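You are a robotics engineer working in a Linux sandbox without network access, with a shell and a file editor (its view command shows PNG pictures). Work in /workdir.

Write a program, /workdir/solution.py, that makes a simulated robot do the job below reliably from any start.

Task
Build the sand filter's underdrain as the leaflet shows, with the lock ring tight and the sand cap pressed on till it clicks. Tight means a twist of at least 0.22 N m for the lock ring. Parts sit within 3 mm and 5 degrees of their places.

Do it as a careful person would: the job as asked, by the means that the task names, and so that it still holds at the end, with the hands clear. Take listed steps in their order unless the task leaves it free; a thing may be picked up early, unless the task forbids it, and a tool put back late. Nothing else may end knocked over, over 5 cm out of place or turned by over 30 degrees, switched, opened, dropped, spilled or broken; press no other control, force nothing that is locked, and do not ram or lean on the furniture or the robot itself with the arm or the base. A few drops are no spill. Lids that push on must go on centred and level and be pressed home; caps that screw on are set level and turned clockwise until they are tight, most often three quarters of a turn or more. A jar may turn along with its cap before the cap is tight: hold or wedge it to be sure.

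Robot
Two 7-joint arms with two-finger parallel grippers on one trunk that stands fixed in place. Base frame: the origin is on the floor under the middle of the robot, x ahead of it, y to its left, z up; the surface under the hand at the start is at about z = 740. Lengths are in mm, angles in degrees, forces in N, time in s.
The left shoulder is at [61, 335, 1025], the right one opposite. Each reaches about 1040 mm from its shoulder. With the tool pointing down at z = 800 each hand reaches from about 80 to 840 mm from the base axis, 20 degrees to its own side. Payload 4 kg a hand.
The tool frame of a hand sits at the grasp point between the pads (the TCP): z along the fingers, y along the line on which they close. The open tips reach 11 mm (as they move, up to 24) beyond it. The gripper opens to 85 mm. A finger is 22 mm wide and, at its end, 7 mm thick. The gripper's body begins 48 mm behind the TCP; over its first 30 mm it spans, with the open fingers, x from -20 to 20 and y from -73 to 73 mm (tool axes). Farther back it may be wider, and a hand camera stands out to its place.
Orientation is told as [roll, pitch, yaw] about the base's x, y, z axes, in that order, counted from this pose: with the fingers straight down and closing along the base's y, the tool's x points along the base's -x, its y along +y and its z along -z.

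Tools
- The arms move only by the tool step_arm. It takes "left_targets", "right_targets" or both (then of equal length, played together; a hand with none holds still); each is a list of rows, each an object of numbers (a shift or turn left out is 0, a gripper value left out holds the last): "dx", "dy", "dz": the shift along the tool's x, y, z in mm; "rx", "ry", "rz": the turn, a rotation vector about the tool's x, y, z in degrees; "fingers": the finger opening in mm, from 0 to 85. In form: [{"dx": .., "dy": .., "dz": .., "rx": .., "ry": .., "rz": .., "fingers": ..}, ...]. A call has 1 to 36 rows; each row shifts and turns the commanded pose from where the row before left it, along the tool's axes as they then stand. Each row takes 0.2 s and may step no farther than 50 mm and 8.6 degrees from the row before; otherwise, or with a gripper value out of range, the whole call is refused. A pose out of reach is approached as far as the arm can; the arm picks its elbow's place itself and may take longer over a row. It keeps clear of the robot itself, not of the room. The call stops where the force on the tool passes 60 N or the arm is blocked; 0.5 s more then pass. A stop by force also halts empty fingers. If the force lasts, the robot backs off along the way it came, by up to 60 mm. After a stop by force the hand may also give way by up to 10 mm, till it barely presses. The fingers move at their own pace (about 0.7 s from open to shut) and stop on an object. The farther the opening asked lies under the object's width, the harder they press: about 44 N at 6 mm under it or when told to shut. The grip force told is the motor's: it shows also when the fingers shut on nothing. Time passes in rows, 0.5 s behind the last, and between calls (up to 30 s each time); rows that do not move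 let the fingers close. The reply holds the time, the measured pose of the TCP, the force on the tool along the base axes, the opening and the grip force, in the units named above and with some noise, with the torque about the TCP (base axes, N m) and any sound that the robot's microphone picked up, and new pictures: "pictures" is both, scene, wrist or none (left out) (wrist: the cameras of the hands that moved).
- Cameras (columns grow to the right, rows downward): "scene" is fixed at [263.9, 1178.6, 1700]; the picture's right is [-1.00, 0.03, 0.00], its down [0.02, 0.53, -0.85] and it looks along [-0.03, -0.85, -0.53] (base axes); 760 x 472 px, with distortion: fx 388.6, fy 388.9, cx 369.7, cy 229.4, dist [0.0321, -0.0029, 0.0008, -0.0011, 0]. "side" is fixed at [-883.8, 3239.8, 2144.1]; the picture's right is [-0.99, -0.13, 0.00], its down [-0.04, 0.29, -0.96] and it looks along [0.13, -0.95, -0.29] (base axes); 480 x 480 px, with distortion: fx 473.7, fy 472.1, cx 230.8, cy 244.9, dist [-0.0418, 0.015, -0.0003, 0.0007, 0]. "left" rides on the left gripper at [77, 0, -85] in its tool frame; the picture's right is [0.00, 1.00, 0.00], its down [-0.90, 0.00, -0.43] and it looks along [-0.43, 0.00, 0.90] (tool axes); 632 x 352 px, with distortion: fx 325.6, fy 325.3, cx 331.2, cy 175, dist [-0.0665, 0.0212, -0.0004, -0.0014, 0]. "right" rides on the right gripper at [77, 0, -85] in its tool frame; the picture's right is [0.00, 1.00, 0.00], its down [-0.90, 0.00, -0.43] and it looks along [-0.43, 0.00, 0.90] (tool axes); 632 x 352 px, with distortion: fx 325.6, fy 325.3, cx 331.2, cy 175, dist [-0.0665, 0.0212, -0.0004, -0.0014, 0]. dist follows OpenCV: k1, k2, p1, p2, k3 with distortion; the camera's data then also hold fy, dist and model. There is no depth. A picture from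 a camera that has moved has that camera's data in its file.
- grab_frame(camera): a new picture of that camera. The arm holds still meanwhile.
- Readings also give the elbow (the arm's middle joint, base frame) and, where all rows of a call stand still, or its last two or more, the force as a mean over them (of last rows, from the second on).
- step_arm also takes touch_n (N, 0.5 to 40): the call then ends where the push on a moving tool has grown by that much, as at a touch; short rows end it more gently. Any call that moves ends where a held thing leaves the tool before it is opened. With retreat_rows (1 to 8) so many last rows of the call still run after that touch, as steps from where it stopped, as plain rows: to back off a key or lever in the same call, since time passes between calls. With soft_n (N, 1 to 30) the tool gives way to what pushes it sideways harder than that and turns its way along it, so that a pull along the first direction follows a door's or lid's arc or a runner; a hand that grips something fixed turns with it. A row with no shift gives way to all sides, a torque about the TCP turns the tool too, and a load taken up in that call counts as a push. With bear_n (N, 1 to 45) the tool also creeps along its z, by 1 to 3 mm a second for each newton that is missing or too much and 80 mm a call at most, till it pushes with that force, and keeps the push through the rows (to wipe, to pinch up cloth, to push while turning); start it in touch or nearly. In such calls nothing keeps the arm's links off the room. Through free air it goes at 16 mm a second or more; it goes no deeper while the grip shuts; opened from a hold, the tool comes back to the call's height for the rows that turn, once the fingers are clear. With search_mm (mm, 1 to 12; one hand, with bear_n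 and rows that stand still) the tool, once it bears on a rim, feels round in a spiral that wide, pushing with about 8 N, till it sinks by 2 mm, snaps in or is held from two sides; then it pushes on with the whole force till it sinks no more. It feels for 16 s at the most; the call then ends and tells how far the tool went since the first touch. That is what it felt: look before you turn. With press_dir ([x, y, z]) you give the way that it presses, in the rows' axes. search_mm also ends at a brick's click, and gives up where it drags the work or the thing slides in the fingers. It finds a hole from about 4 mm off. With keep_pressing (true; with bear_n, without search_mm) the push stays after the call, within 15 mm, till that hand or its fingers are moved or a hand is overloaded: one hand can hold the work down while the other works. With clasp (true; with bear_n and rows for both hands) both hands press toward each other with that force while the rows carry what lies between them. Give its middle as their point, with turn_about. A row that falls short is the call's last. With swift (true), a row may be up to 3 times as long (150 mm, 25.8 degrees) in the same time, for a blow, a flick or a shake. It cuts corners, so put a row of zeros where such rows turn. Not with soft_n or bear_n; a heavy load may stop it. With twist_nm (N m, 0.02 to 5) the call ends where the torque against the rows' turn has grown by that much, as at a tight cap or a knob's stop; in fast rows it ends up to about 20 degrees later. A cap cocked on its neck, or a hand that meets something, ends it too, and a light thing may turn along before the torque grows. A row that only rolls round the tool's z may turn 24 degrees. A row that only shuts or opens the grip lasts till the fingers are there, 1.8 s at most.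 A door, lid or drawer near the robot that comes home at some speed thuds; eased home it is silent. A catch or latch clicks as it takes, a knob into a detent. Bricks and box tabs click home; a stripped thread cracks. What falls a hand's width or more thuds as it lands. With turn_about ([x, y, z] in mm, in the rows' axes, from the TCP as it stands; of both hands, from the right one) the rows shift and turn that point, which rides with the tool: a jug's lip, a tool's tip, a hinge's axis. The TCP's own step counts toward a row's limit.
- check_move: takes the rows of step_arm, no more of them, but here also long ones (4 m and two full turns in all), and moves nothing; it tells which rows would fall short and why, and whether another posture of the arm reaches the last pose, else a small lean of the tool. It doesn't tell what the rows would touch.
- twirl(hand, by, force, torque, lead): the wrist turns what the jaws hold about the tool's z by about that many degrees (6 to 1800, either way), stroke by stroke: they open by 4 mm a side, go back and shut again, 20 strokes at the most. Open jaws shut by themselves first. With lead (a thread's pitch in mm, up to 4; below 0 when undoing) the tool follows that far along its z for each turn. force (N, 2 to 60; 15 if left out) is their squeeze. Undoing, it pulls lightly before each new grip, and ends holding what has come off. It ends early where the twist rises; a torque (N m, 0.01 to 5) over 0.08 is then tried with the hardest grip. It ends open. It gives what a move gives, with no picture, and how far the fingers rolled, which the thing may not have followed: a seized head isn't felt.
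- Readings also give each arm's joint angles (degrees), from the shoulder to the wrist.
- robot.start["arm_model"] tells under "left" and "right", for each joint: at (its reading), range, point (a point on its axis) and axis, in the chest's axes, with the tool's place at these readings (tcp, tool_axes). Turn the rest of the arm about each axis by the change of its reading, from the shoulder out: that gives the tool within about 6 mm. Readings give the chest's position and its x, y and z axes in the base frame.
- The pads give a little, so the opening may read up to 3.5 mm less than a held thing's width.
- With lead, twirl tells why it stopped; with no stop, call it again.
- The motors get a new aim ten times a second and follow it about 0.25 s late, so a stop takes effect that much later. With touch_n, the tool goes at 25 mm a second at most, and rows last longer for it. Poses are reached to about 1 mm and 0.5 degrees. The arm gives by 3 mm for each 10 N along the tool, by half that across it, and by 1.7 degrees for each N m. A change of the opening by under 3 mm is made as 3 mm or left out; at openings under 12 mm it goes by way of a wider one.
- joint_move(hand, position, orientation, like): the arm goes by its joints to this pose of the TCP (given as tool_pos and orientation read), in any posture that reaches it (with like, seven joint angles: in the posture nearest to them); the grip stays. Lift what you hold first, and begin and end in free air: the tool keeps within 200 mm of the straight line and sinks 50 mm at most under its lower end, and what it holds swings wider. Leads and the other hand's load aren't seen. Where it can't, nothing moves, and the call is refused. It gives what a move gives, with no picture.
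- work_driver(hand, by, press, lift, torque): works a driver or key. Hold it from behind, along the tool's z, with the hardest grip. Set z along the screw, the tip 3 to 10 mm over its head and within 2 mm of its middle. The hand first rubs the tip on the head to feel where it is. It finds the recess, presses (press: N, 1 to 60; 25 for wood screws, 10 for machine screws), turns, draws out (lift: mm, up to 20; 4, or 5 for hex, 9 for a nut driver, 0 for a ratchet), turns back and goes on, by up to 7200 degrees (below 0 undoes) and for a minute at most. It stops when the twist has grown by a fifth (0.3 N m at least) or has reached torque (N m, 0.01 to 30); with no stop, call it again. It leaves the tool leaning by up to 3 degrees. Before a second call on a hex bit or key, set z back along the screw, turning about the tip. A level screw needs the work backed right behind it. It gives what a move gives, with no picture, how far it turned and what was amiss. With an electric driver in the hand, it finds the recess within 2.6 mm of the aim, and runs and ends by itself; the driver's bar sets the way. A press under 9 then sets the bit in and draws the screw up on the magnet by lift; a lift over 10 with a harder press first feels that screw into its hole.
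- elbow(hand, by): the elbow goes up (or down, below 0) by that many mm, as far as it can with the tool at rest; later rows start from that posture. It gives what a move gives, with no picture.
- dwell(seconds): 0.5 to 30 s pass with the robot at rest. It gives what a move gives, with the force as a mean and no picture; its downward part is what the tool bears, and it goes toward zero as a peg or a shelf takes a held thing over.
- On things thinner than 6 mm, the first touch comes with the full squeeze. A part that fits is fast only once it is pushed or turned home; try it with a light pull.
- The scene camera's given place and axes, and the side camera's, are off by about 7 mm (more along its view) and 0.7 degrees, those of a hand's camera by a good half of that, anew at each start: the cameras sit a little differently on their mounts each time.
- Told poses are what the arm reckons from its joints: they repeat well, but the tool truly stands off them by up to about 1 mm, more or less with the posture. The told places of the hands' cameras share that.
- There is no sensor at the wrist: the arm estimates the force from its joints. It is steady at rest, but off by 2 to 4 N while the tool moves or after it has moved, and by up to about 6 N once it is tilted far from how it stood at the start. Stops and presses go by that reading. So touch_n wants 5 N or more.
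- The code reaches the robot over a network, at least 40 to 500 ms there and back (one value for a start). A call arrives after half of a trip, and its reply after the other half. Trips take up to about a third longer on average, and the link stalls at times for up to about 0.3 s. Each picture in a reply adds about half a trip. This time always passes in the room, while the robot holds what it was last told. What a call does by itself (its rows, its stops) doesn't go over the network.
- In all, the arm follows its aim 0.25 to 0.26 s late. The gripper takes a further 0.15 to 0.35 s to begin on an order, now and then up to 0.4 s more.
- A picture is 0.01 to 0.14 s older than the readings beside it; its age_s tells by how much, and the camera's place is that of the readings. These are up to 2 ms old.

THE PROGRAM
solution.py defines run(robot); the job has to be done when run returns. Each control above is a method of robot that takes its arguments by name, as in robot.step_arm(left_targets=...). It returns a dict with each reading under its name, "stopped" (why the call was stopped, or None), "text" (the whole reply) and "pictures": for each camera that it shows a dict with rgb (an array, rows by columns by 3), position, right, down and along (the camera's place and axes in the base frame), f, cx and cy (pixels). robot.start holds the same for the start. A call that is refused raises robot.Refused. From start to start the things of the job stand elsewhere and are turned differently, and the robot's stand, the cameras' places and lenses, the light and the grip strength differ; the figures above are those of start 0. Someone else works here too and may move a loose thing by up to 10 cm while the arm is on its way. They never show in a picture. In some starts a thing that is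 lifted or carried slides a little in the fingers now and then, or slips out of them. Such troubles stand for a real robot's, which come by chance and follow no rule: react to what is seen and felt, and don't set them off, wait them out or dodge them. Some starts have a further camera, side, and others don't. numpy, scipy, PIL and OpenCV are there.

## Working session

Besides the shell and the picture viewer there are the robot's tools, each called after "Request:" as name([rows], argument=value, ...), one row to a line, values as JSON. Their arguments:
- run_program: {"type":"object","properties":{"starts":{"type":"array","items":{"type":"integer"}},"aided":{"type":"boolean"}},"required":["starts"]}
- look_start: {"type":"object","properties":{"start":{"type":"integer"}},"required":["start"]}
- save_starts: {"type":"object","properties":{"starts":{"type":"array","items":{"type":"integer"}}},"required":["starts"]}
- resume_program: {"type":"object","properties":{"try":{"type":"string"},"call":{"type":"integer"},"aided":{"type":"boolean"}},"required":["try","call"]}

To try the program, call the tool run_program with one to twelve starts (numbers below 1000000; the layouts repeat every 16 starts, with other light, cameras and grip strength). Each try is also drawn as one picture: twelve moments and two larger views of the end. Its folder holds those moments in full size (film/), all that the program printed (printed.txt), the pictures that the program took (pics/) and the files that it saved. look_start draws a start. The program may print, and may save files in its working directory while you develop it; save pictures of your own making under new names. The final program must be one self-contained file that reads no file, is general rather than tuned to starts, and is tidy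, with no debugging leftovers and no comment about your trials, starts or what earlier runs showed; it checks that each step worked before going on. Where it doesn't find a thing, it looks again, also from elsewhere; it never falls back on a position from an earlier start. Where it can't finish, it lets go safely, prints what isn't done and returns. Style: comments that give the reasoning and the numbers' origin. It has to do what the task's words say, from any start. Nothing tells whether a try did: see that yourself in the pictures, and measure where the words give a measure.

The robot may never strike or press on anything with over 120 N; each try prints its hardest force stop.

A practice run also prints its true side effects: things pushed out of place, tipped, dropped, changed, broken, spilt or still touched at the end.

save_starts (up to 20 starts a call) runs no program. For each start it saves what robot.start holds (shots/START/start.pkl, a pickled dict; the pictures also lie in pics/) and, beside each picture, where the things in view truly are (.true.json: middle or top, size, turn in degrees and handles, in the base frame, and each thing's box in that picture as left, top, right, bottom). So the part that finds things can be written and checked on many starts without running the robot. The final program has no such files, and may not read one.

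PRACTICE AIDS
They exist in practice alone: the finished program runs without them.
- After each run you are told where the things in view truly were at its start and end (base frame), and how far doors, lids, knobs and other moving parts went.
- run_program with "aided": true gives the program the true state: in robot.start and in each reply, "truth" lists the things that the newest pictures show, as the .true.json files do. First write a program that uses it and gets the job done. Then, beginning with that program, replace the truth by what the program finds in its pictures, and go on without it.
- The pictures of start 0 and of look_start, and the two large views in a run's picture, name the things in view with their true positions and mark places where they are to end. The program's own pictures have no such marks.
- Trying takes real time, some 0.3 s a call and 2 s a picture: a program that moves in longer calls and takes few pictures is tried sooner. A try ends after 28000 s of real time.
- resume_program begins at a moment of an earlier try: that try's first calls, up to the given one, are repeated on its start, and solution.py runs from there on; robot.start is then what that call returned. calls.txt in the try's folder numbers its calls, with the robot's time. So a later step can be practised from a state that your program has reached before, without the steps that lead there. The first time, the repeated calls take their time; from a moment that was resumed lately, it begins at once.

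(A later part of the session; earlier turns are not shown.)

```bash
cd /workdir && cat src/65_grasps.py src/70_hands.py
```

```text
# ---------------------------------------------------------------------------
# Where the fingers can take a thing.
# ---------------------------------------------------------------------------

Grasp = namedtuple("Grasp", "cost arm tool width opening")
LEANS = (0, 8, -8, 16, -16, 24, -24, 32, -32)


def standing_grasps(thing):
    """Tool poses round a thing that stands, each with its lean."""
    kind = thing.kind
    # The pipe is built in as it is taken, and only a lean with the camera up leaves the hub in view under it.
    for pitch in [p for p in LEANS if p >= 0 or kind is not PIPE]:
        for yaw in range(0, 360, 15):
            axes = tool_axes(yaw, pitch)
            # A leaning pad hangs lowest at one corner, so it meets the thing 5 mm from that corner.
            tip = (-6 * np.sign(round(axes[2, 0], 3)) * (not kind.aside), kind.aside, tip_reach(kind.width - 3))
            point = carry(thing.pose, Z * kind.tips) + Z * (11 - abs(tip[0])) * abs(axes[2, 0])
            yield abs(pitch), pose(point - axes @ tip, axes), kind.width


def lying_grasps(thing, table):
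    """Tool poses across a lateral that lies. The only one without a lean has the camera over the knob."""
    width = thing.kind.width
    corners = np.array([(x, side * (w / 2 + 7), tip_reach(w)) for x in (-11, 11) for side in (-1, 1) for w in (width, width + 16)])
    for reverse in (0, 180):
        for pitch in LEANS:
            for roll in (0, 7, -7, 14, -14):
                axes = tool_axes(heading(thing.axis) + reverse, pitch, roll)
                # The tips pass the axis by 11 mm if that keeps them 2 mm over the table, and by 4 at the least.
                tool = pose(thing.middle - axes[:, 2] * (tip_reach(width) - 11), axes)
                short = max(table + 2 - carry(tool, corners)[:, 2].min(), 0) / -axes[2, 2]
                if short < 7:
                    yield np.hypot(pitch, roll) + reverse / 180, backed(tool, short), width


def usual_grasps(thing, table):
    return lying_grasps(thing, table) if thing.kind is LATERAL else standing_grasps(thing)


def righting_pitch(kind, axis):
    """The tool's pitch at which a thing rests in its usual way, if it is held with its axis so."""
    angle = heading((-axis[2], -axis[0]))
    return min((wrap(sign * kind.tilts[0] - angle) for sign in (1, -1)), key=abs)


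def odd_grasps(thing, table):
    """Tool poses across a thing that lies anyhow, each with a measure of how awkward it is to take and set right.

    Near the table the hand can lean by 45 degrees with the camera down and by 60 with it up."""
    kind, points = thing.kind, np.vstack([thing.cloud, carry(thing.pose, thing.kind.mesh.points)])
    across = np.cross(Z, thing.axis) if 1 < thing.tilt < 179 else thing.pose[:3, 1]
    for line in (turn(thing.axis * spin) @ unit(across) for spin in range(0, 360, 15)):
        for way in (turn(line * pitch) @ -thing.axis for pitch in np.arange(0, 360, 7.5) if abs(line[2]) < 0.6):
            axes, lean = np.column_stack([np.cross(line, way), line, way]), angle_between(way, -Z)
            pitch = righting_pitch(kind, thing.axis @ axes)
            awkward = (lean + 0.7 * abs(pitch) + 3 * max(pitch - 60, -45 - pitch, 0) + 30 * abs(line[2])) / 2
            for n, (width, z) in enumerate(kind.pinches if lean < 61 else ()):
                # Where on the pads the thing is met: off their middle, and back from their tips. The last is the lowest corner.
                for aside, depth in ((0, 11), (0, 7), (0, 4), (-7 * np.sign(axes[2, 0]), 4)):
                    tool = pose(carry(thing.pose, Z * z) - axes @ (aside, kind.aside, tip_reach(width) - depth), axes)
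                    boxes = hand_boxes(width + 6)
                    if lowest(boxes[:2], tool) > table + 1.5 and gap_to_boxes(boxes, carry(inverse(tool), points)) > 0.7:
                        yield awkward + 2 * n + (11 - depth + abs(aside)) / 2, tool, width
                        break


def viewpoint(tool):
    """Back from a grasp and to the side, so that the thing shows near the picture's middle."""
    return tool @ pose((-20, 0, -70))


# ---------------------------------------------------------------------------
# Moving about, finding things, picking them up and setting them down.
# ---------------------------------------------------------------------------

PIPE_SLIDE = 43                                 # how far the pipe can slide down before it leaves the finger tips


class Hands:
    """Both arms, of which one works at a time."""

    def __init__(self, robot):
        self.robot = robot
        self.arms = self.left, self.right = Arm(robot, "left"), Arm(robot, "right")
        self.world = World()
        self.working = None
        self.misses = []                        # grasps that didn't work
        self.searches = 0
        self.prepared = False

    def other(self, arm):
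        return self.left if arm is self.right else self.right

    def travel(self, arm, target, fingers=None, but=()):
        """Take the hand to a pose by the lowest way that clears everything."""
        other = self.other(arm)
        points = np.vstack([self.world.obstacles(but=(arm.held, *but)), carry(other.tool, box_cloud(hand_boxes(other.opening)))])
        opening = max(arm.opening, fingers or 0)

        def gap_at(p):
            low = lowest(hand_boxes(opening), p)
            if arm.held is not None:
                low = min(low, carry(p @ arm.grip, arm.held.kind.cloud)[:, 2].min())
            return min(clearance(arm, p, opening, points), low - self.world.table)

        # Things are known to a few mm, so 20 is ample; near its ends a way can't be clearer than they are.
        wanted = np.clip(min(gap_at(arm.aim), gap_at(target)) - 1, 0.5, 20)
        # The pipe may hang lower than it was taken, so it is lifted before it goes across.
        least = (max if arm.held is not None and arm.held.kind is PIPE else min)(arm.aim[2, 3], target[2, 3])
        for other_way in (False, True):
            best = (-np.inf, None)
            for height in np.arange(least, max(1130, least + 1, arm.aim[2, 3] + 1), 25):
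                route = arm.route(target, height, other_way)
                halves = [blend(a, b, 0.5) for a, b in zip([arm.aim] + route, route)]
                gap = min(map(gap_at, route + halves))
                if gap >= best[0]:
                    best = gap, route
                if gap >= wanted:
                    break
            stop = arm.follow(best[1] + [target], fingers)
            if stop:
                raise Setback("%s hand: %s" % (arm.side, stop))
            if arm.is_at(target, 5, 3):
                return
            arm.raise_elbow()
        raise Setback("the %s hand can't get there" % arm.side)

    def park(self, arm):
        """Out of the other arm's way and above the leaflet's height."""
        place = pose((330, arm.sign * 520, self.world.table + 330), arm.aim[:3, :3])
        if norm(arm.aim[:3, 3] - place[:3, 3]) > 10:
            yaw = lean_and_yaw(arm.aim[:3, :3])[1]
            turned = [pose(place[:3, 3], tool_axes(yaw + d)) for d in (0, 30, -30, 60, -60)]
            self.travel(arm, next(p for p in turned if abs(arm.twist(p)) < 155))
            arm.raise_elbow()

    def overview(self, arm, shift=0.0, spin=0.0):
        """Pictures of this arm's half of the table, from higher than anything on it.

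        The last looks straight down before the leaflet, against which white parts don't show from the front."""
        pictures = []
        for x, y, yaw, pitch in ((500, 60, 0, -8), (330, 420, 40, 6), (540, 400, 40, -10), (400, 250, 40, -3),
                                 (460, 230, 180, 18), (770, 200, 180, 25)):
            place = pose((x + shift, arm.sign * (y + shift), self.world.table + 360), tool_axes(arm.sign * (yaw + spin), pitch))
            self.travel(arm, arm.within_reach(place), fingers=85)
            pictures.append(arm.look())
        return pictures

    def survey(self):
        pictures = {}
        self.park(self.right)
        for arm in self.arms:
            pictures[arm] = self.overview(arm)
            self.park(arm)
        everything = pictures[self.left] + pictures[self.right]
        self.world.map_table(everything)
        self.world.map_leaflet(everything)
        for picture in everything:
            self.world.observe(picture)
        return pictures

    def calibrate(self, arm, pictures):
        """Look at a cluster of parts from all round, leaning both ways, and solve for the camera's mount."""
        parts = [t.middle for t in self.world.others(None) if t.kind in PARTS and t.kind is not PIPE]
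        points = self.world.obstacles()
        spots = [np.array([x, arm.sign * y, self.world.table]) for x in range(420, 621, 40) for y in range(60, 341, 40)]
        spots.sort(key=lambda s: -sum(np.exp(-(norm(p - s) / 150) ** 2) for p in parts))
        for spot in spots[:12:4]:
            for twist, pitch in ((140, 0), (85, -28), (30, 20), (-30, -25), (-85, 20), (-140, -5)):
                yaw = heading(spot - arm.shoulder) + 180 - twist
                for distance in range(130, 331, 25):
                    view = backed(pose(spot, tool_axes(yaw, pitch)), distance)
                    if arm.reaches(view) and clearance(arm, view, 85, points) >= 35:
                        self.travel(arm, view, fingers=85)
                        pictures.append(arm.look())
                        break
            if self.world.calibrate(arm, pictures):
                return self.park(arm)
        raise Setback("the %s camera's mount couldn't be measured" % arm.side)

    def prepare(self):
        pictures = self.survey()
        for arm in self.arms:
            self.calibrate(arm, pictures[arm])
        everything = pictures[self.left][:6] + pictures[self.right][:6]
        self.world.border = None
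        self.world.map_table(everything)
        self.world.map_leaflet(everything)
        for arm in self.arms:
            for picture in pictures[arm]:
                self.world.observe(picture)
        self.prepared = True

    def use(self, arm):
        if self.working not in (None, arm):
            self.park(self.working)
        self.working = arm
        self.world.set_table(arm.table)
        return arm

    def look(self, arm):
        picture = arm.look()
        self.world.observe(picture, skip=[arm.held])
        return picture

    def best_grasp(self, thing, grasps, arms=None, max_lean=np.inf):
        """The least awkward of these grasps that is in reach and clear of the other things, or None."""
        points = self.world.obstacles(but=[thing])
        best = None
        for lean, tool, width in sorted(grasps(thing, self.world.table), key=lambda grasp: grasp[0]):
            for arm in (arms or self.arms) if lean <= max_lean and (best is None or 2 * lean < best.cost) else ():
                twist, way = abs(arm.twist(tool)), (tool, backed(tool, 35), viewpoint(tool))
                if twist > 160 or not all(map(arm.reaches, way)) or headroom(arm, tool, width + 16) < 7:
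                    continue
                cost = 2 * lean + 0.02 * twist + 0.2 * max(twist - 120, 0) + 6 * (arm is not self.working)
                cost += 15 * sum(miss.arm is arm and alike(miss.tool, tool, 20, 40) for miss in self.misses)
                for play in (16, 8):            # how much wider than the thing the fingers come down
                    if best is None or cost < best.cost:
                        gap = min(clearance(arm, p, width + play, points) for p in way)
                        total = cost + (16 - play) + 3 * max(12 - gap, 0)
                        if gap > 2 and (best is None or total < best.cost):
                            best = Grasp(total, arm, tool, width, width + play)
        return best

    def any_grasp(self, thing):
        return thing.ready(self.world.table) and self.best_grasp(thing, usual_grasps) or self.best_grasp(thing, odd_grasps)

    @staticmethod
    def come_down(arm, tool):
        """Bring the open fingers round a thing, the last 45 mm along their own line."""
        if arm.follow(straight(arm.aim, backed(tool, 45)) + straight(backed(tool, 45), tool, 15), touch_n=8):
            raise Setback("the fingers met something on their way down")
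        if not arm.is_at(tool, 1.0, 1.0):
            arm.settle(tool, 0.8)

    def pick(self, thing, grasp):
        arm, kind = self.use(grasp.arm), thing.kind
        planned, relative = thing.pose, inverse(thing.pose) @ grasp.tool
        log('PICK', kind.name, thing.middle, arm.side, 'cost', grasp.cost, 'rpy', np.round(to_rpy(grasp.tool[:3, :3])), 'twist', arm.twist(grasp.tool)) #D
        self.misses.append(grasp)               # until it has worked
        self.travel(arm, viewpoint(grasp.tool), fingers=grasp.opening)
        arm.raise_elbow()
        if thing not in self.world.observe(arm.look()):
            thing.doubt = max(thing.doubt, 30.0)
        if thing.doubt or not alike(planned, thing.pose, 10, 10):
            raise Setback("the %s isn't where it was" % kind.name)
        tool = thing.pose @ relative
        self.come_down(arm, tool)
        # It may have been moved while the hand came down. This slanting view is less exact than
        # the one from above, so it serves as the reference for later views of the held thing.
        fit = refine([arm.look()], kind, thing.pose, (4, 2, 4, 0.3, 6, 2), arm.tool[:3, :3], self.world.others(thing))
        log('   at grasp', fit.support, fit.share, 'shift', (carry(fit.pose, kind.middle) - thing.middle) @ arm.tool[:3, :3], turn_vector(fit.pose[:3, :3] @ thing.pose[:3, :3].T) @ arm.tool[:3, :3], 'in tool', (inverse(arm.tool) @ thing.pose)[:3, 3], 'q', arm.joints) #D
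        if fit.support < 0.55 or norm(carry(fit.pose, kind.middle) - thing.middle) > 4:
            raise Setback("the %s isn't between the fingers" % kind.name)
        arm.bias = inverse(arm.tool) @ fit.pose @ inverse(thing.pose) @ arm.tool
        arm.set_fingers(grasp.width - 11)
        log('   closed', arm.opening, arm.reply[arm.side + '_finger_force'], arm.force) #D
        if not grasp.width - 6 < arm.opening < grasp.width + 2:
            raise Setback("the fingers didn't close on the %s" % kind.name)
        arm.hold(thing, thing.pose)
        arm.pinched = arm.opening
        self.expect(arm.nudge(Z * 25))
        self.misses.pop()
        return arm

    @staticmethod
    def expect(stop):
        if stop:
            raise Setback(stop)

    def check_grip(self, arm, picture):
        """See how the held thing sits now. Between flat pads it can only slide, or turn about the closing line."""
        thing, axes = arm.held, arm.tool[:3, :3]
        pinch = arm.tool @ pose(Z * (tip_reach(arm.opening) - 8))

        def fit_from(*motion):
            start = moved(arm.tool @ arm.bias @ arm.grip, pinch, np.array(motion))
            fit = refine([picture], thing.kind, start, (4, 1, 4, 0.3, 6, 0.3), axes)
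            return fit._replace(pose=arm.tool @ inverse(arm.tool @ arm.bias) @ fit.pose)

        fit = fit_from(0, 0, 0, 0, 0, 0)
        if fit.support < 0.9:
            down = unit(-axes[2] * (1, 0, 1))
            slides = range(0, PIPE_SLIDE if thing.kind is PIPE else 10, 3)
            tried = [fit_from(*down * slide, 0, swivel, 0) for slide in slides for swivel in range(-15, 16, 5)]
            fit = max(tried, key=lambda f: f.support - 0.002 * norm(f.pose[:3, 3] - thing.pose[:3, 3]))
        d = inverse(arm.tool) @ fit.pose @ inverse(arm.grip) #D
        log('   grip', arm.grip[:3, 3], 'free', fit.support, fit.share, (carry(fit.pose, thing.kind.middle) - thing.middle) @ axes, turn_vector(d[:3, :3]), arm.opening) #D
        if fit.support < 0.5:
            raise Setback("the %s isn't in the fingers as it was taken" % thing.kind.name)
        arm.hold(thing, fit.pose)

    def lower(self, arm, depth, touch=7):
        """Go down until the load is taken or depth is passed. Returns how far the tool got."""
        start = arm.tool[2, 3]
        stop = arm.nudge(-Z * depth, step=4, touch_n=touch)
        if stop and "changed by as much" not in stop:
            raise Setback(stop)
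        return start - arm.tool[2, 3]

    def let_go(self, arm):
        thing, arm.held = arm.held, None
        arm.set_fingers(arm.opening + (8 if thing.kind.aside else 14))
        self.expect(arm.follow(straight(arm.aim, backed(arm.aim, 45), 15)
                               + straight(backed(arm.aim, 45), arm.within_reach(viewpoint(arm.aim)))))

    def set_down(self, arm, at):
        thing, depth = arm.held, 150
        above = shifted(at, Z * (PIPE_SLIDE + 7 if thing.kind is PIPE else 25))
        self.travel(arm, above @ inverse(arm.grip))
        with suppress(Setback):                 # if it isn't seen how it is held, touch alone has to tell
            self.check_grip(arm, self.look(arm))
            depth = 32
        if thing_clearance(thing.kind, at, self.world.obstacles(but=[thing])) < 4:
            raise Setback("the place for the %s is taken" % thing.kind.name)
        if thing.kind is PIPE:                  # it topples from 8 degrees on
            self.expect(arm.go(shifted(at, Z * 25) @ inverse(arm.grip)))
        pads = lowest(hand_boxes(arm.opening)[:2], arm.tool) - self.world.table
        got = self.lower(arm, min(depth, pads + 1, headroom(arm, arm.tool, arm.opening + 14) - 5))
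        log('   set down', got, thing.pose[:3, 3], 'wanted', at[:3, 3], 'tilt', thing.tilt) #D
        thing.settle(self.world.table)
        self.let_go(arm)
        self.look(arm)

    def drag(self, thing):
        """Where no grasp has room, the shut fingers stand in the thing's hole or on its top, and draw it clear."""
        world, points = self.world, self.world.obstacles(but=[thing])
        ways = [level(a) * 60 for a in range(0, 360, 15) if world.room_on_table(thing.middle + level(a) * 60) > thing.kind.size]
        way = max(ways, key=lambda w: sum(thing_clearance(thing.kind, shifted(thing.pose, w * s), points) for s in (0.2, 0.5, 1)),
                  default=np.zeros(3))
        point = np.append(thing.middle[:2], thing.cloud[:, 2].max() + tip_reach(0))
        tools = [(arm, pose(point, tool_axes(yaw))) for arm in self.arms for yaw in range(0, 360, 30)]
        gap, arm, tool = max(((min(clearance(arm, shifted(tool, s), 0, points, 15) for s in (-Z * 8, way)) - abs(arm.twist(tool)) / 99, arm, tool)
                              for arm, tool in tools if arm.reaches(tool) and arm.reaches(shifted(tool, way))),
                             key=lambda option: option[0], default=(-1, None, None))
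        log('DRAG', thing.kind.name, thing.middle, way, gap) #D
        if gap < 0:
            raise Setback("the fingers can't get at the %s" % thing.kind.name)
        self.travel(self.use(arm), backed(tool, 20), fingers=0)
        depth = lowest(hand_boxes(0), arm.tool) - world.table - 4
        if self.lower(arm, depth) < depth - 2:
            arm.nudge(-Z * 2.5)                 # about 6 N, for the tips to take it along
        arm.nudge(way, step=8)
        thing.pose, thing.doubt = shifted(thing.pose, way), 60.0
        self.expect(arm.nudge(Z * 60))

    def withdraw(self, arm):
        """Take stock of what a hand holds after a setback, and draw it back till it is clear of everything."""
        arm.rest()
        thing = arm.held
        if thing is not None and arm.opening < arm.pinched - 5:
            print("The %s slipped out of the fingers." % thing.kind.name)
            arm.held, thing.doubt = None, 100.0
            thing.settle(self.world.table)
        elif thing is None and arm.opening > 3 and arm.squeeze > 3:
            arm.set_fingers(arm.opening + 14)
        points = self.world.obstacles(but=[arm.held])
        way = -arm.aim[:3, 2] if arm.held is None else Z
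        clear = [d for d in range(0, 151, 10) if clearance(arm, shifted(arm.aim, way * d), arm.opening, points) > 12]
        distance = max(min(clear, default=150), self.world.table + 70 - arm.aim[2, 3])
        if distance > 0:
            arm.go(arm.within_reach(shifted(arm.aim, way * distance)), 15)

    def look_round(self, thing):
        """Three pictures of the place where a thing was last seen."""
        arm = self.use(min(self.arms, key=lambda a: abs(norm((thing.middle - a.shoulder)[:2]) - 450) + 150 * (a is not self.working)))
        toward, middle, pictures = heading(thing.middle - arm.shoulder), thing.middle, []
        up = max(self.world.table + 290 - middle[2], 150)
        for twist in np.copysign(110, arm.twist(arm.tool)) * np.array([1, 0, -1]) + wrap(self.searches * 23, 60):
            axes = tool_axes(toward + 180 - twist)
            self.travel(arm, arm.within_reach(pose(middle + up * (Z + axes[:, 0] / 4), axes)), fingers=85)
            pictures.append(self.look(arm))
        return pictures

    def search(self):
        """Look for what is missing: first round where it was last seen, then over the whole table."""
        for thing in self.world.things:
            if thing.doubt:
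                self.world.locate(thing, self.look_round(thing))
        self.searches += 1                      # each search looks from other places
        for arm in self.arms:
            if self.world.missing():
                pictures = self.overview(self.use(arm), wrap(self.searches * 47, 120), self.searches * 17 % 40)
                for picture in pictures:
                    self.world.observe(picture)
                for thing in self.world.things:
                    if thing.doubt:
                        self.world.locate(thing, pictures)
        if self.world.missing():
            raise Setback("not found: " + ", ".join(kind.name for kind in self.world.missing()))
```

```bash
cd /workdir && sed -n 1,330p src/80_job.py
```

```text
# ---------------------------------------------------------------------------
# The job.
# ---------------------------------------------------------------------------

STAR = 134.0                                    # from the hub's axis to the laterals' ends
WEDGE = 108.0                                   # from the hub's axis to where the laterals are held back
THREAD, LEAD = 55.0, 3.0                        # where the lock ring meets its thread, and its travel in one turn
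TIGHT = 0.32                                    # N m: the 0.22 asked for, with an ample margin
JUST_TIGHT = 0.26                               # where a weak grip gives no more: 0.22 and the reading's noise
# A lateral swings about its neck, 42 from its middle, and the neck has 0.75 of play:
# up to this angle its middle stays within the 3 mm allowed.
SKEW = 3.0
PATIENCE = 14                                   # steps in a row that may bring the job no further


def slots(hub):
    """The laterals' poses round a hub: knob inside the wall, collar outside, lying on the table."""
    return [hub @ pose(level(a) * (STAR - 50) + Z * 14, turn(Z * a) @ turn(Y * 90)) for a in range(0, 360, 45)]


def slot_tool(slot):
    """The tool pose that holds a lateral in a slot, with the camera over the hub."""
    return pose(slot[:3, 3] + Z * (tip_reach(LATERAL.width) - 11), tool_axes(heading(slot[:3, 2])))


class Job(Hands):
    def __init__(self, robot):
        super().__init__(robot)
        self.site = None                        # the hub's pose for the building
        self.tight = self.clicked = self.straight = False

    def loose(self, *kinds):
        return [t for t in self.world.things if not t.built_in and t.kind in (kinds or PARTS)]

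    def in_star(self, thing, centre):
        """In the way of a lateral or, if it is tall, of the hand that brings one."""
        spare = 45 if thing.cloud[:, 2].max() > self.world.table + 40 else 12
        return np.linalg.norm(thing.cloud[:, :2] - centre[:2], axis=1).min() < STAR + spare

    def choose_site(self):
        """A place that both hands reach, with room for the laterals and the fewest things to be cleared off it."""
        world, hub = self.world, self.world.one(HUB)
        fixed = [t for t in world.things if t.kind not in PARTS]
        places = [np.array([x, y, world.table]) for x in range(380, 640, 10) for y in range(-200, 201, 10)]
        best = np.inf, None
        for place in places:
            # The highest that a hand gets is over the pipe's top, or holding the pipe over the hub.
            top = pose(place + Z * 270, DOWN)
            # The left hand is to reach every notch; the farthest lies straight away from its shoulder.
            far = pose(place + level(heading(place - self.left.shoulder)) * (STAR - 50) + Z * 70, DOWN)
            spans = [norm(self.left.wrist(far))] + [norm(arm.wrist(top)) for arm in self.arms]
            short = max(STAR + 10 - world.room_on_table(place), max(spans) - FARTHEST + 15)
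            if short > 20 or any(self.in_star(t, place) for t in fixed):
                continue
            cost = max(short, 0) + norm(place - hub.pose[:3, 3]) / 1000 + abs(place[0] - 500) / 500 + abs(place[1]) / 500
            for thing in self.loose():
                if thing is not hub and self.in_star(thing, place):
                    under_hub = thing_clearance(HUB, pose(place), thing.cloud) < 15
                    cost += 2 if thing.kind is PIPE else 0.3 if thing.kind is LATERAL and not under_hub else 1
            if cost < best[0]:
                best = cost, place
        if best[1] is None:
            raise Setback("there is no room to build")
        # The last joint can't turn the camera toward the elbow, so no notch should point straight away from it.
        self.site = min((pose(best[1], turn(Z * yaw)) for yaw in range(0, 45, 3)),
                        key=lambda site: max(abs(self.left.twist(slot_tool(slot))) for slot in slots(site)))
        log('SITE', best[0], self.site[:3, 3], heading(self.site[:3, 0]), [round(self.left.twist(slot_tool(s))) for s in slots(self.site)]) #D

    @staticmethod
    def can_put(arm, at, points, gap):
        thing, tool = arm.held, at @ inverse(arm.grip)
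        return (arm.reaches(tool, 10) and arm.reaches(viewpoint(tool)) and abs(arm.twist(tool)) < 140
                and thing_clearance(thing.kind, at, points) >= gap
                and clearance(arm, tool, arm.opening + 14, points) >= gap / 2)

    def free_spot(self, arm, taker=None):
        """The nearest pose off the site where the held thing can be set down, and taken again from straight above.

        If the hand can't lean far enough to set it right, it goes as far as it can."""
        world, thing, kind, taker = self.world, arm.held, arm.held.kind, taker or arm
        points, centre = world.obstacles(but=[thing]), self.site[:3, 3]
        places = [np.array([x, y, world.table]) for x in range(300, 801, 20) for y in range(-600, 601, 20)]
        places = [p for p in places if world.room_on_table(p) > kind.size + 10 and norm(p - centre) > STAR]
        rooms = [(p, np.linalg.norm(points[:, :2] - p[:2], axis=1).min()) for p in sorted(places, key=lambda p: norm(p - thing.middle))]
        right, yaw = righting_pitch(kind, arm.grip[:3, 2]), lean_and_yaw(arm.aim[:3, :3])[1]

        def put(place, pitch, spin=0):
            return kind.laid(place, tool_axes(yaw + spin, pitch) @ arm.grip[:3, :3])

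        pitches = [p for p in np.linspace(right, 0, int(abs(right) / 2) + 1)
                   if headroom(arm, put(centre, p) @ inverse(arm.grip), arm.opening + 14) > 7]
        for pitch, gap in product(pitches[::5], (35, 20, 10)):
            for place in (p for p, room in rooms if room > kind.radius + gap):
                for spin in (0, 30, -30, 60, -60, 90, -90, 120, -120, 150, -150, 180):
                    at = put(place, pitch, spin)
                    if self.can_put(arm, at, points, gap):
                        there = Thing(kind, at)
                        there.settle(world.table)
                        again = next(usual_grasps(there, world.table))[1]
                        if (not self.in_star(there, centre + unit(place - centre) * 15)
                                and taker.reaches(again, 25) and (kind is not LATERAL or abs(taker.twist(again)) < 140)):
                            log('   spot', place, 'pitch', pitch, 'of', right, 'spin', spin, 'gap', gap) #D
                            return at
        raise Setback("there is no room to set the %s down" % kind.name)

    def relocate(self, things, taker=None):
        """Move the first of these things that the fingers can get at to a free spot, or else what lies next to it."""
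        neighbours = sorted((t for t in self.loose() if norm(t.middle - things[0].middle) < t.kind.size + things[0].kind.size + 25),
                            key=lambda t: norm(t.middle - things[0].middle))
        for thing in things + neighbours:
            grasp, ready = self.any_grasp(thing), thing.ready(self.world.table)
            if grasp:
                arm = self.pick(thing, grasp)
                log('RELOCATE') #D
                self.set_down(arm, self.free_spot(arm, taker))
                if not ready:                   # how it has settled is looked at afresh
                    thing.doubt = 30.0
                return None
        return self.drag(things[0])

    def place_hub(self):
        hub = self.world.one(HUB)
        for thing in self.loose():
            if thing is not hub and self.in_star(thing, self.site[:3, 3]):
                if thing.kind is not LATERAL or thing_clearance(HUB, self.site, thing.cloud) < 12:
                    return self.relocate([thing])
        grasp = self.best_grasp(hub, usual_grasps)
        if grasp is None:
            return self.relocate([hub])
        arm, points = self.pick(hub, grasp), self.world.obstacles(but=[hub])
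        poses = sorted((self.site @ pose(rotation=turn(Z * a)) for a in range(0, 360, 45)),
                       key=lambda p: norm(turn_vector(p[:3, :3] @ hub.pose[:3, :3].T)))
        poses = [p for p in poses if self.can_put(arm, p, points, 8)]
        self.set_down(arm, poses[0] if poses else self.free_spot(arm))
        hub.built_in = bool(poses) and not hub.doubt and norm(hub.pose[:3, 3] - self.site[:3, 3]) < 10
        return None

    def built(self, kind):
        return next((t for t in self.world.all(kind) if t.built_in), None)

    def refit(self, pictures, thing, kind=None):
        """Refit one built-in part, or a feature of it, and move all that is built in along with it."""
        kind, others = kind or thing.kind, self.world.others(thing)
        fit = refine(pictures, kind, thing.pose, others=others, reaches=(5, 3, 2, 1.5, 1.5))
        if fit.support < 0.6 and kind is thing.kind:
            start = slide(pictures[0], kind, thing.pose, evidence(pictures[0], kind), 110)[1]
            fit = max(fit, refine(pictures, kind, start, others=others), key=lambda f: f.support)
        change = fit.pose @ inverse(thing.pose)
        log('   refit', kind.name, fit.support, fit.share, fit.pose[:3, 3], 'moved', fit.pose[:3, 3] - thing.pose[:3, 3], heading(change[:3, 0])) #D
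        if fit.support < 0.4:                   # the hub's black edges on black bring it down to 0.7 as it is
            raise Setback("the %s isn't where it was" % kind.name)
        for other in self.world.things:
            if other.built_in:
                other.pose = change @ other.pose
        if self.built(LATERAL):
            self.site = self.world.one(HUB).pose

    def find_hub(self, pictures):
        """The hub slides easily, so it is looked for each time, by the parts of it that still show."""
        hub = self.world.one(HUB)
        self.refit(pictures, self.built(LOCK) or self.built(COVER) or hub)
        if not self.built(LOCK) and not self.loose(LATERAL):
            self.refit(pictures, hub, MOUTH)    # what the next part goes over; the cover has a millimetre of play
        return hub

    def find_laterals(self, pictures):
        """Refit the laterals under the cover, and from their necks the hub's turn. Returns those that were seen."""
        hub, laterals, seen = self.world.one(HUB), self.world.all(LATERAL), []
        spokes = np.array([level(a) * r + Z * 20 for a in range(0, 360, 45) for r in range(60, 130, 8)])

        def white(yaw):
            points = carry(hub.pose, spokes @ turn(Z * yaw).T)
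            return sum(np.isin(p.class_at(p.project(points)), (WHITE, GREY)).sum() for p in pictures)

        yaws = np.arange(-22.5, 22.5, 1.5)
        counts = np.array([white(yaw) for yaw in yaws])
        yaw = heading(sum(level(8 * a) for a in yaws[counts > 0.7 * counts.max()])) / 8
        hub.pose = hub.pose @ pose(rotation=turn(Z * yaw))
        for lateral, slot in zip(laterals, slots(hub.pose)):
            lateral.pose = slot
        for lateral in laterals:
            # It can swing by 6 degrees about its neck.
            starts = (lateral.pose @ pose(Z * -42, turn(X * skew)) @ pose(Z * 42) for skew in (0, -3, 3, -6, 6))
            fit = max((refine(pictures, LATERAL, start, others=self.world.others(lateral)) for start in starts),
                      key=lambda f: f.support)
            if fit.support > 0.65 and fit.share > 0.6:
                lateral.pose = fit.pose
                seen.append(lateral)
        if seen:
            necks = [heading(carry(inverse(hub.pose) @ t.pose, Z * -42)) for t in seen]
            hub.pose = hub.pose @ pose(rotation=turn(Z * np.median(wrap(np.array(necks), 45))))
        log('   laterals', len(seen), heading(hub.pose[:3, 0]), [np.round(self.off_slot(t)[1:], 1) for t in seen]) #D
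        return seen

    def off_slot(self, lateral):
        """The slot nearest to a lateral, and how many mm and degrees it lies off that."""
        slot = min(slots(self.world.one(HUB).pose), key=lambda s: norm(s[:3, 3] - lateral.middle))
        return slot, norm(lateral.middle - slot[:3, 3]), wrap(heading(lateral.axis) - heading(slot[:3, 2]))

    def slip_in(self, arm, slot):
        """Lower the held lateral into its notch. The wall has only 0.7 mm of play between collar and knob."""
        def at(up, out):
            return shifted(slot, Z * up + slot[:3, 2] * out) @ inverse(arm.grip)

        # The collar passes the wall first, well outside. Then the knob does, drawn inward.
        arm.settle(at(26, 1.5))
        stop = arm.follow([at(22, 1.5), at(17, 1.5), at(17, -0.2), at(17, -0.2), at(12, -0.2), at(8, 0.2), at(6, 0.7)], touch_n=7)
        log('   mid', stop, (arm.held.middle - slot[:3, 3]) @ slot[:3, :3]) #D
        # The collar catches 3 mm over the table unless the knob is drawn up against the wall.
        for out in (0.7, 1.5, 2.3) if not stop else ():
            arm.follow([at(5, out), at(2, out), at(-1, out), at(-4, out)], touch_n=7)
            log('   down', (arm.held.middle - slot[:3, 3]) @ slot[:3, :3], arm.force, arm.joints) #D
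            if arm.held.middle[2] < slot[2, 3] + 1.8:
                return
        raise Setback("a lateral didn't go into its notch")

    def add_lateral(self):
        world, hub = self.world, self.world.one(HUB)
        free = [n for n, slot in enumerate(slots(hub.pose))
                if not any(t.built_in and norm(t.middle - slot[:3, 3]) < 20 for t in world.all(LATERAL))]

        def blockers(n, gap=6):
            slot = slots(hub.pose)[n]
            return [t for t in self.loose() if thing_clearance(LATERAL, slot, t.cloud) < gap
                    or gap_to_boxes(hand_boxes(LATERAL.width + 14), carry(inverse(slot_tool(slot)), t.cloud)) < gap]

        tools = [slot_tool(slot) for slot in slots(hub.pose)]
        able = [(arm, n) for arm in self.arms for n in free
                if arm.reaches(shifted(tools[n], Z * 40), -5) and abs(arm.twist(tools[n])) < 170]
        if not able:
            raise Setback("a notch is out of reach")
        options = []
        for lateral in self.loose(LATERAL):
            grasps_by = {arm: self.best_grasp(lateral, usual_grasps, [arm], max_lean=0) for arm in self.arms}
            for arm, n in able:
                grasp = grasps_by[arm]
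                if grasp and blockers(n) in ([], [lateral]):
                    cost = grasp.cost + abs(arm.twist(tools[n]) - arm.twist(grasp.tool)) / 60 - 30 * self.in_star(lateral, hub.middle)
                    options.append((cost, lateral, grasp, n))
        if not options:
            in_the_way = [t for n in free for t in blockers(n) if t.kind is not LATERAL]
            return self.relocate(in_the_way + self.loose(LATERAL), able[0][0])
        _, lateral, grasp, n = min(options, key=lambda option: option[0])
        arm = self.pick(lateral, grasp)
        log('INSERT', n, 'twist', arm.twist(slot_tool(slots(hub.pose)[n]))) #D
        self.travel(arm, shifted(tools[n], Z * 40))
        picture = self.look(arm)
        self.check_grip(arm, picture)
        slot = slots(self.find_hub([picture]).pose)[n]
        if not alike(slot_tool(slot), tools[n], 15, 15):
            hub.built_in = bool(self.built(LATERAL))    # a bare hub is put back on the site
            raise Setback("the hub has been moved")
        if blockers(n, 3) not in ([], [lateral]):
            raise Setback("something lies before the notch")
        self.slip_in(arm, slot)
        lateral.built_in = True
        self.let_go(arm)
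        lateral.pose = slot
        fit = world.track(arm.look(), lateral)[0]
        log('   seated', fit.support, fit.share, (fit.pose[:3, 3] - slot[:3, 3]) @ slot[:3, :3], angle_between(fit.pose[:3, 2], slot[:3, 2])) #D
        if fit.support < 0.55 or not alike(fit.pose, slot, 6, 9):
            lateral.built_in, lateral.doubt = False, 30.0
            raise Setback("a lateral doesn't lie in its notch")

    def line_up(self, arm, twist):
        """Look at the spigot or the pipe from just beside the held part. Returns the frame at its top."""
        kind, post = arm.held.kind, self.built(PIPE) or self.built(HUB)
        beside = pose((kind.radius + 18, 0, PIPE_SLIDE + 7 if kind is PIPE else 22))
        for _ in range(3):
            top = carry(post.pose, Z * post.kind.length)
            views = {a: pose(top, turn(Z * a)) @ beside @ inverse(arm.grip) for a in range(0, 360, 10)}
            yaw = min(views, key=lambda a: (not arm.reaches(views[a]), abs(arm.twist(views[a]) - twist)))
            self.travel(arm, views[yaw])
            picture = arm.look()
            self.check_grip(arm, picture)
            if post.kind is HUB:
                self.find_hub([picture])
            else:
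                self.find_pipe([picture])
            found = pose(carry(post.pose, Z * post.kind.length), swing(Z, post.axis) @ turn(Z * yaw))
            if norm(found[:3, 3] - top) < 8:    # else it was seen at too much of a slant
                return found
        raise Setback("the hub doesn't stay in its place")

    def find_pipe(self, pictures):
        """The pipe may lean a little in the bore."""
        pipe = self.built(PIPE)
        fit = refine(pictures, PIPE, pipe.pose, (3, 3, 0, 1, 1, 0), others=self.world.others(pipe), reaches=(8, 5, 3, 2, 1.5))
        log('   pipe', fit.support, fit.share, fit.pose[:3, 3] - self.world.one(HUB).pose[:3, 3], fit.pose[:3, 2] * 175) #D
        if fit.support < 0.5:
            raise Setback("the standpipe isn't where it was")
        pipe.pose = fit.pose

    def hook_seal(self, arm, top):
        """The inner finger fills the seal's hole, so the seal has to drop the last 22 mm. It only drops if no
        part of it lies on the rim: its far side is hooked over the spigot, drawn up against it, and levelled."""
        def at(out, up, tilt):
            return top @ pose((0, out, up), turn(X * -tilt)) @ inverse(arm.grip)

        # A tilt of 12 degrees puts the far side 3 mm under the rim and the near side 4 mm over it.
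        arm.settle(at(2, 9, 12))
        self.expect(arm.go(at(2, 0.5, 12), 4, touch_n=7))
        self.expect(arm.go(at(-1.2, 0.5, 12)))
        arm.follow([at(-0.9, -0.5, 8), at(-0.6, -1.5, 4), at(-0.3, -2.2, 2), at(-0.2, -3.5, 1)], touch_n=6)

    def press_seal(self, arm):
        """The seal may wedge aslant as it drops. The fingers straddle the spigot and push it home, crosswise if need be."""
        def over_spigot(yaw):
            return pose(self.seat_of(SEAL, HUB.length + 12 + tip_reach(38))[:3, 3], tool_axes(yaw))

        first, depth = lean_and_yaw(arm.aim[:3, :3])[1], HUB.length + 12 - SEAL.seat - SEAL.length
        for yaw in first + np.copysign((0, 90, 45), arm.twist(arm.tool)):
            self.travel(arm, over_spigot(yaw), fingers=38)
            self.find_hub([arm.look()])
            arm.settle(over_spigot(yaw), 0.8)
            got = self.lower(arm, depth, touch=9)
            log('   pressed seal', got, 'of', depth, arm.force) #D
            self.expect(arm.nudge(Z * got, step=15))
            if got > depth - 3:
                break
        self.expect(arm.go(viewpoint(backed(arm.aim, -12))))

    def thread_on(self, arm):
        """Lower the held part over the spigot or the pipe, or the pipe into the spigot, down to where it rests."""
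        thing, kind = arm.held, arm.held.kind
        rest = self.seat_of(kind)[2, 3]
        first = -140 if kind is LOCK else np.clip(arm.twist(arm.tool), -100, 100)
        # Further tries look from other sides, from where a picture errs in other ways.
        for twist in first - np.copysign((0, 70, 140), first):
            top = self.line_up(arm, twist)
```

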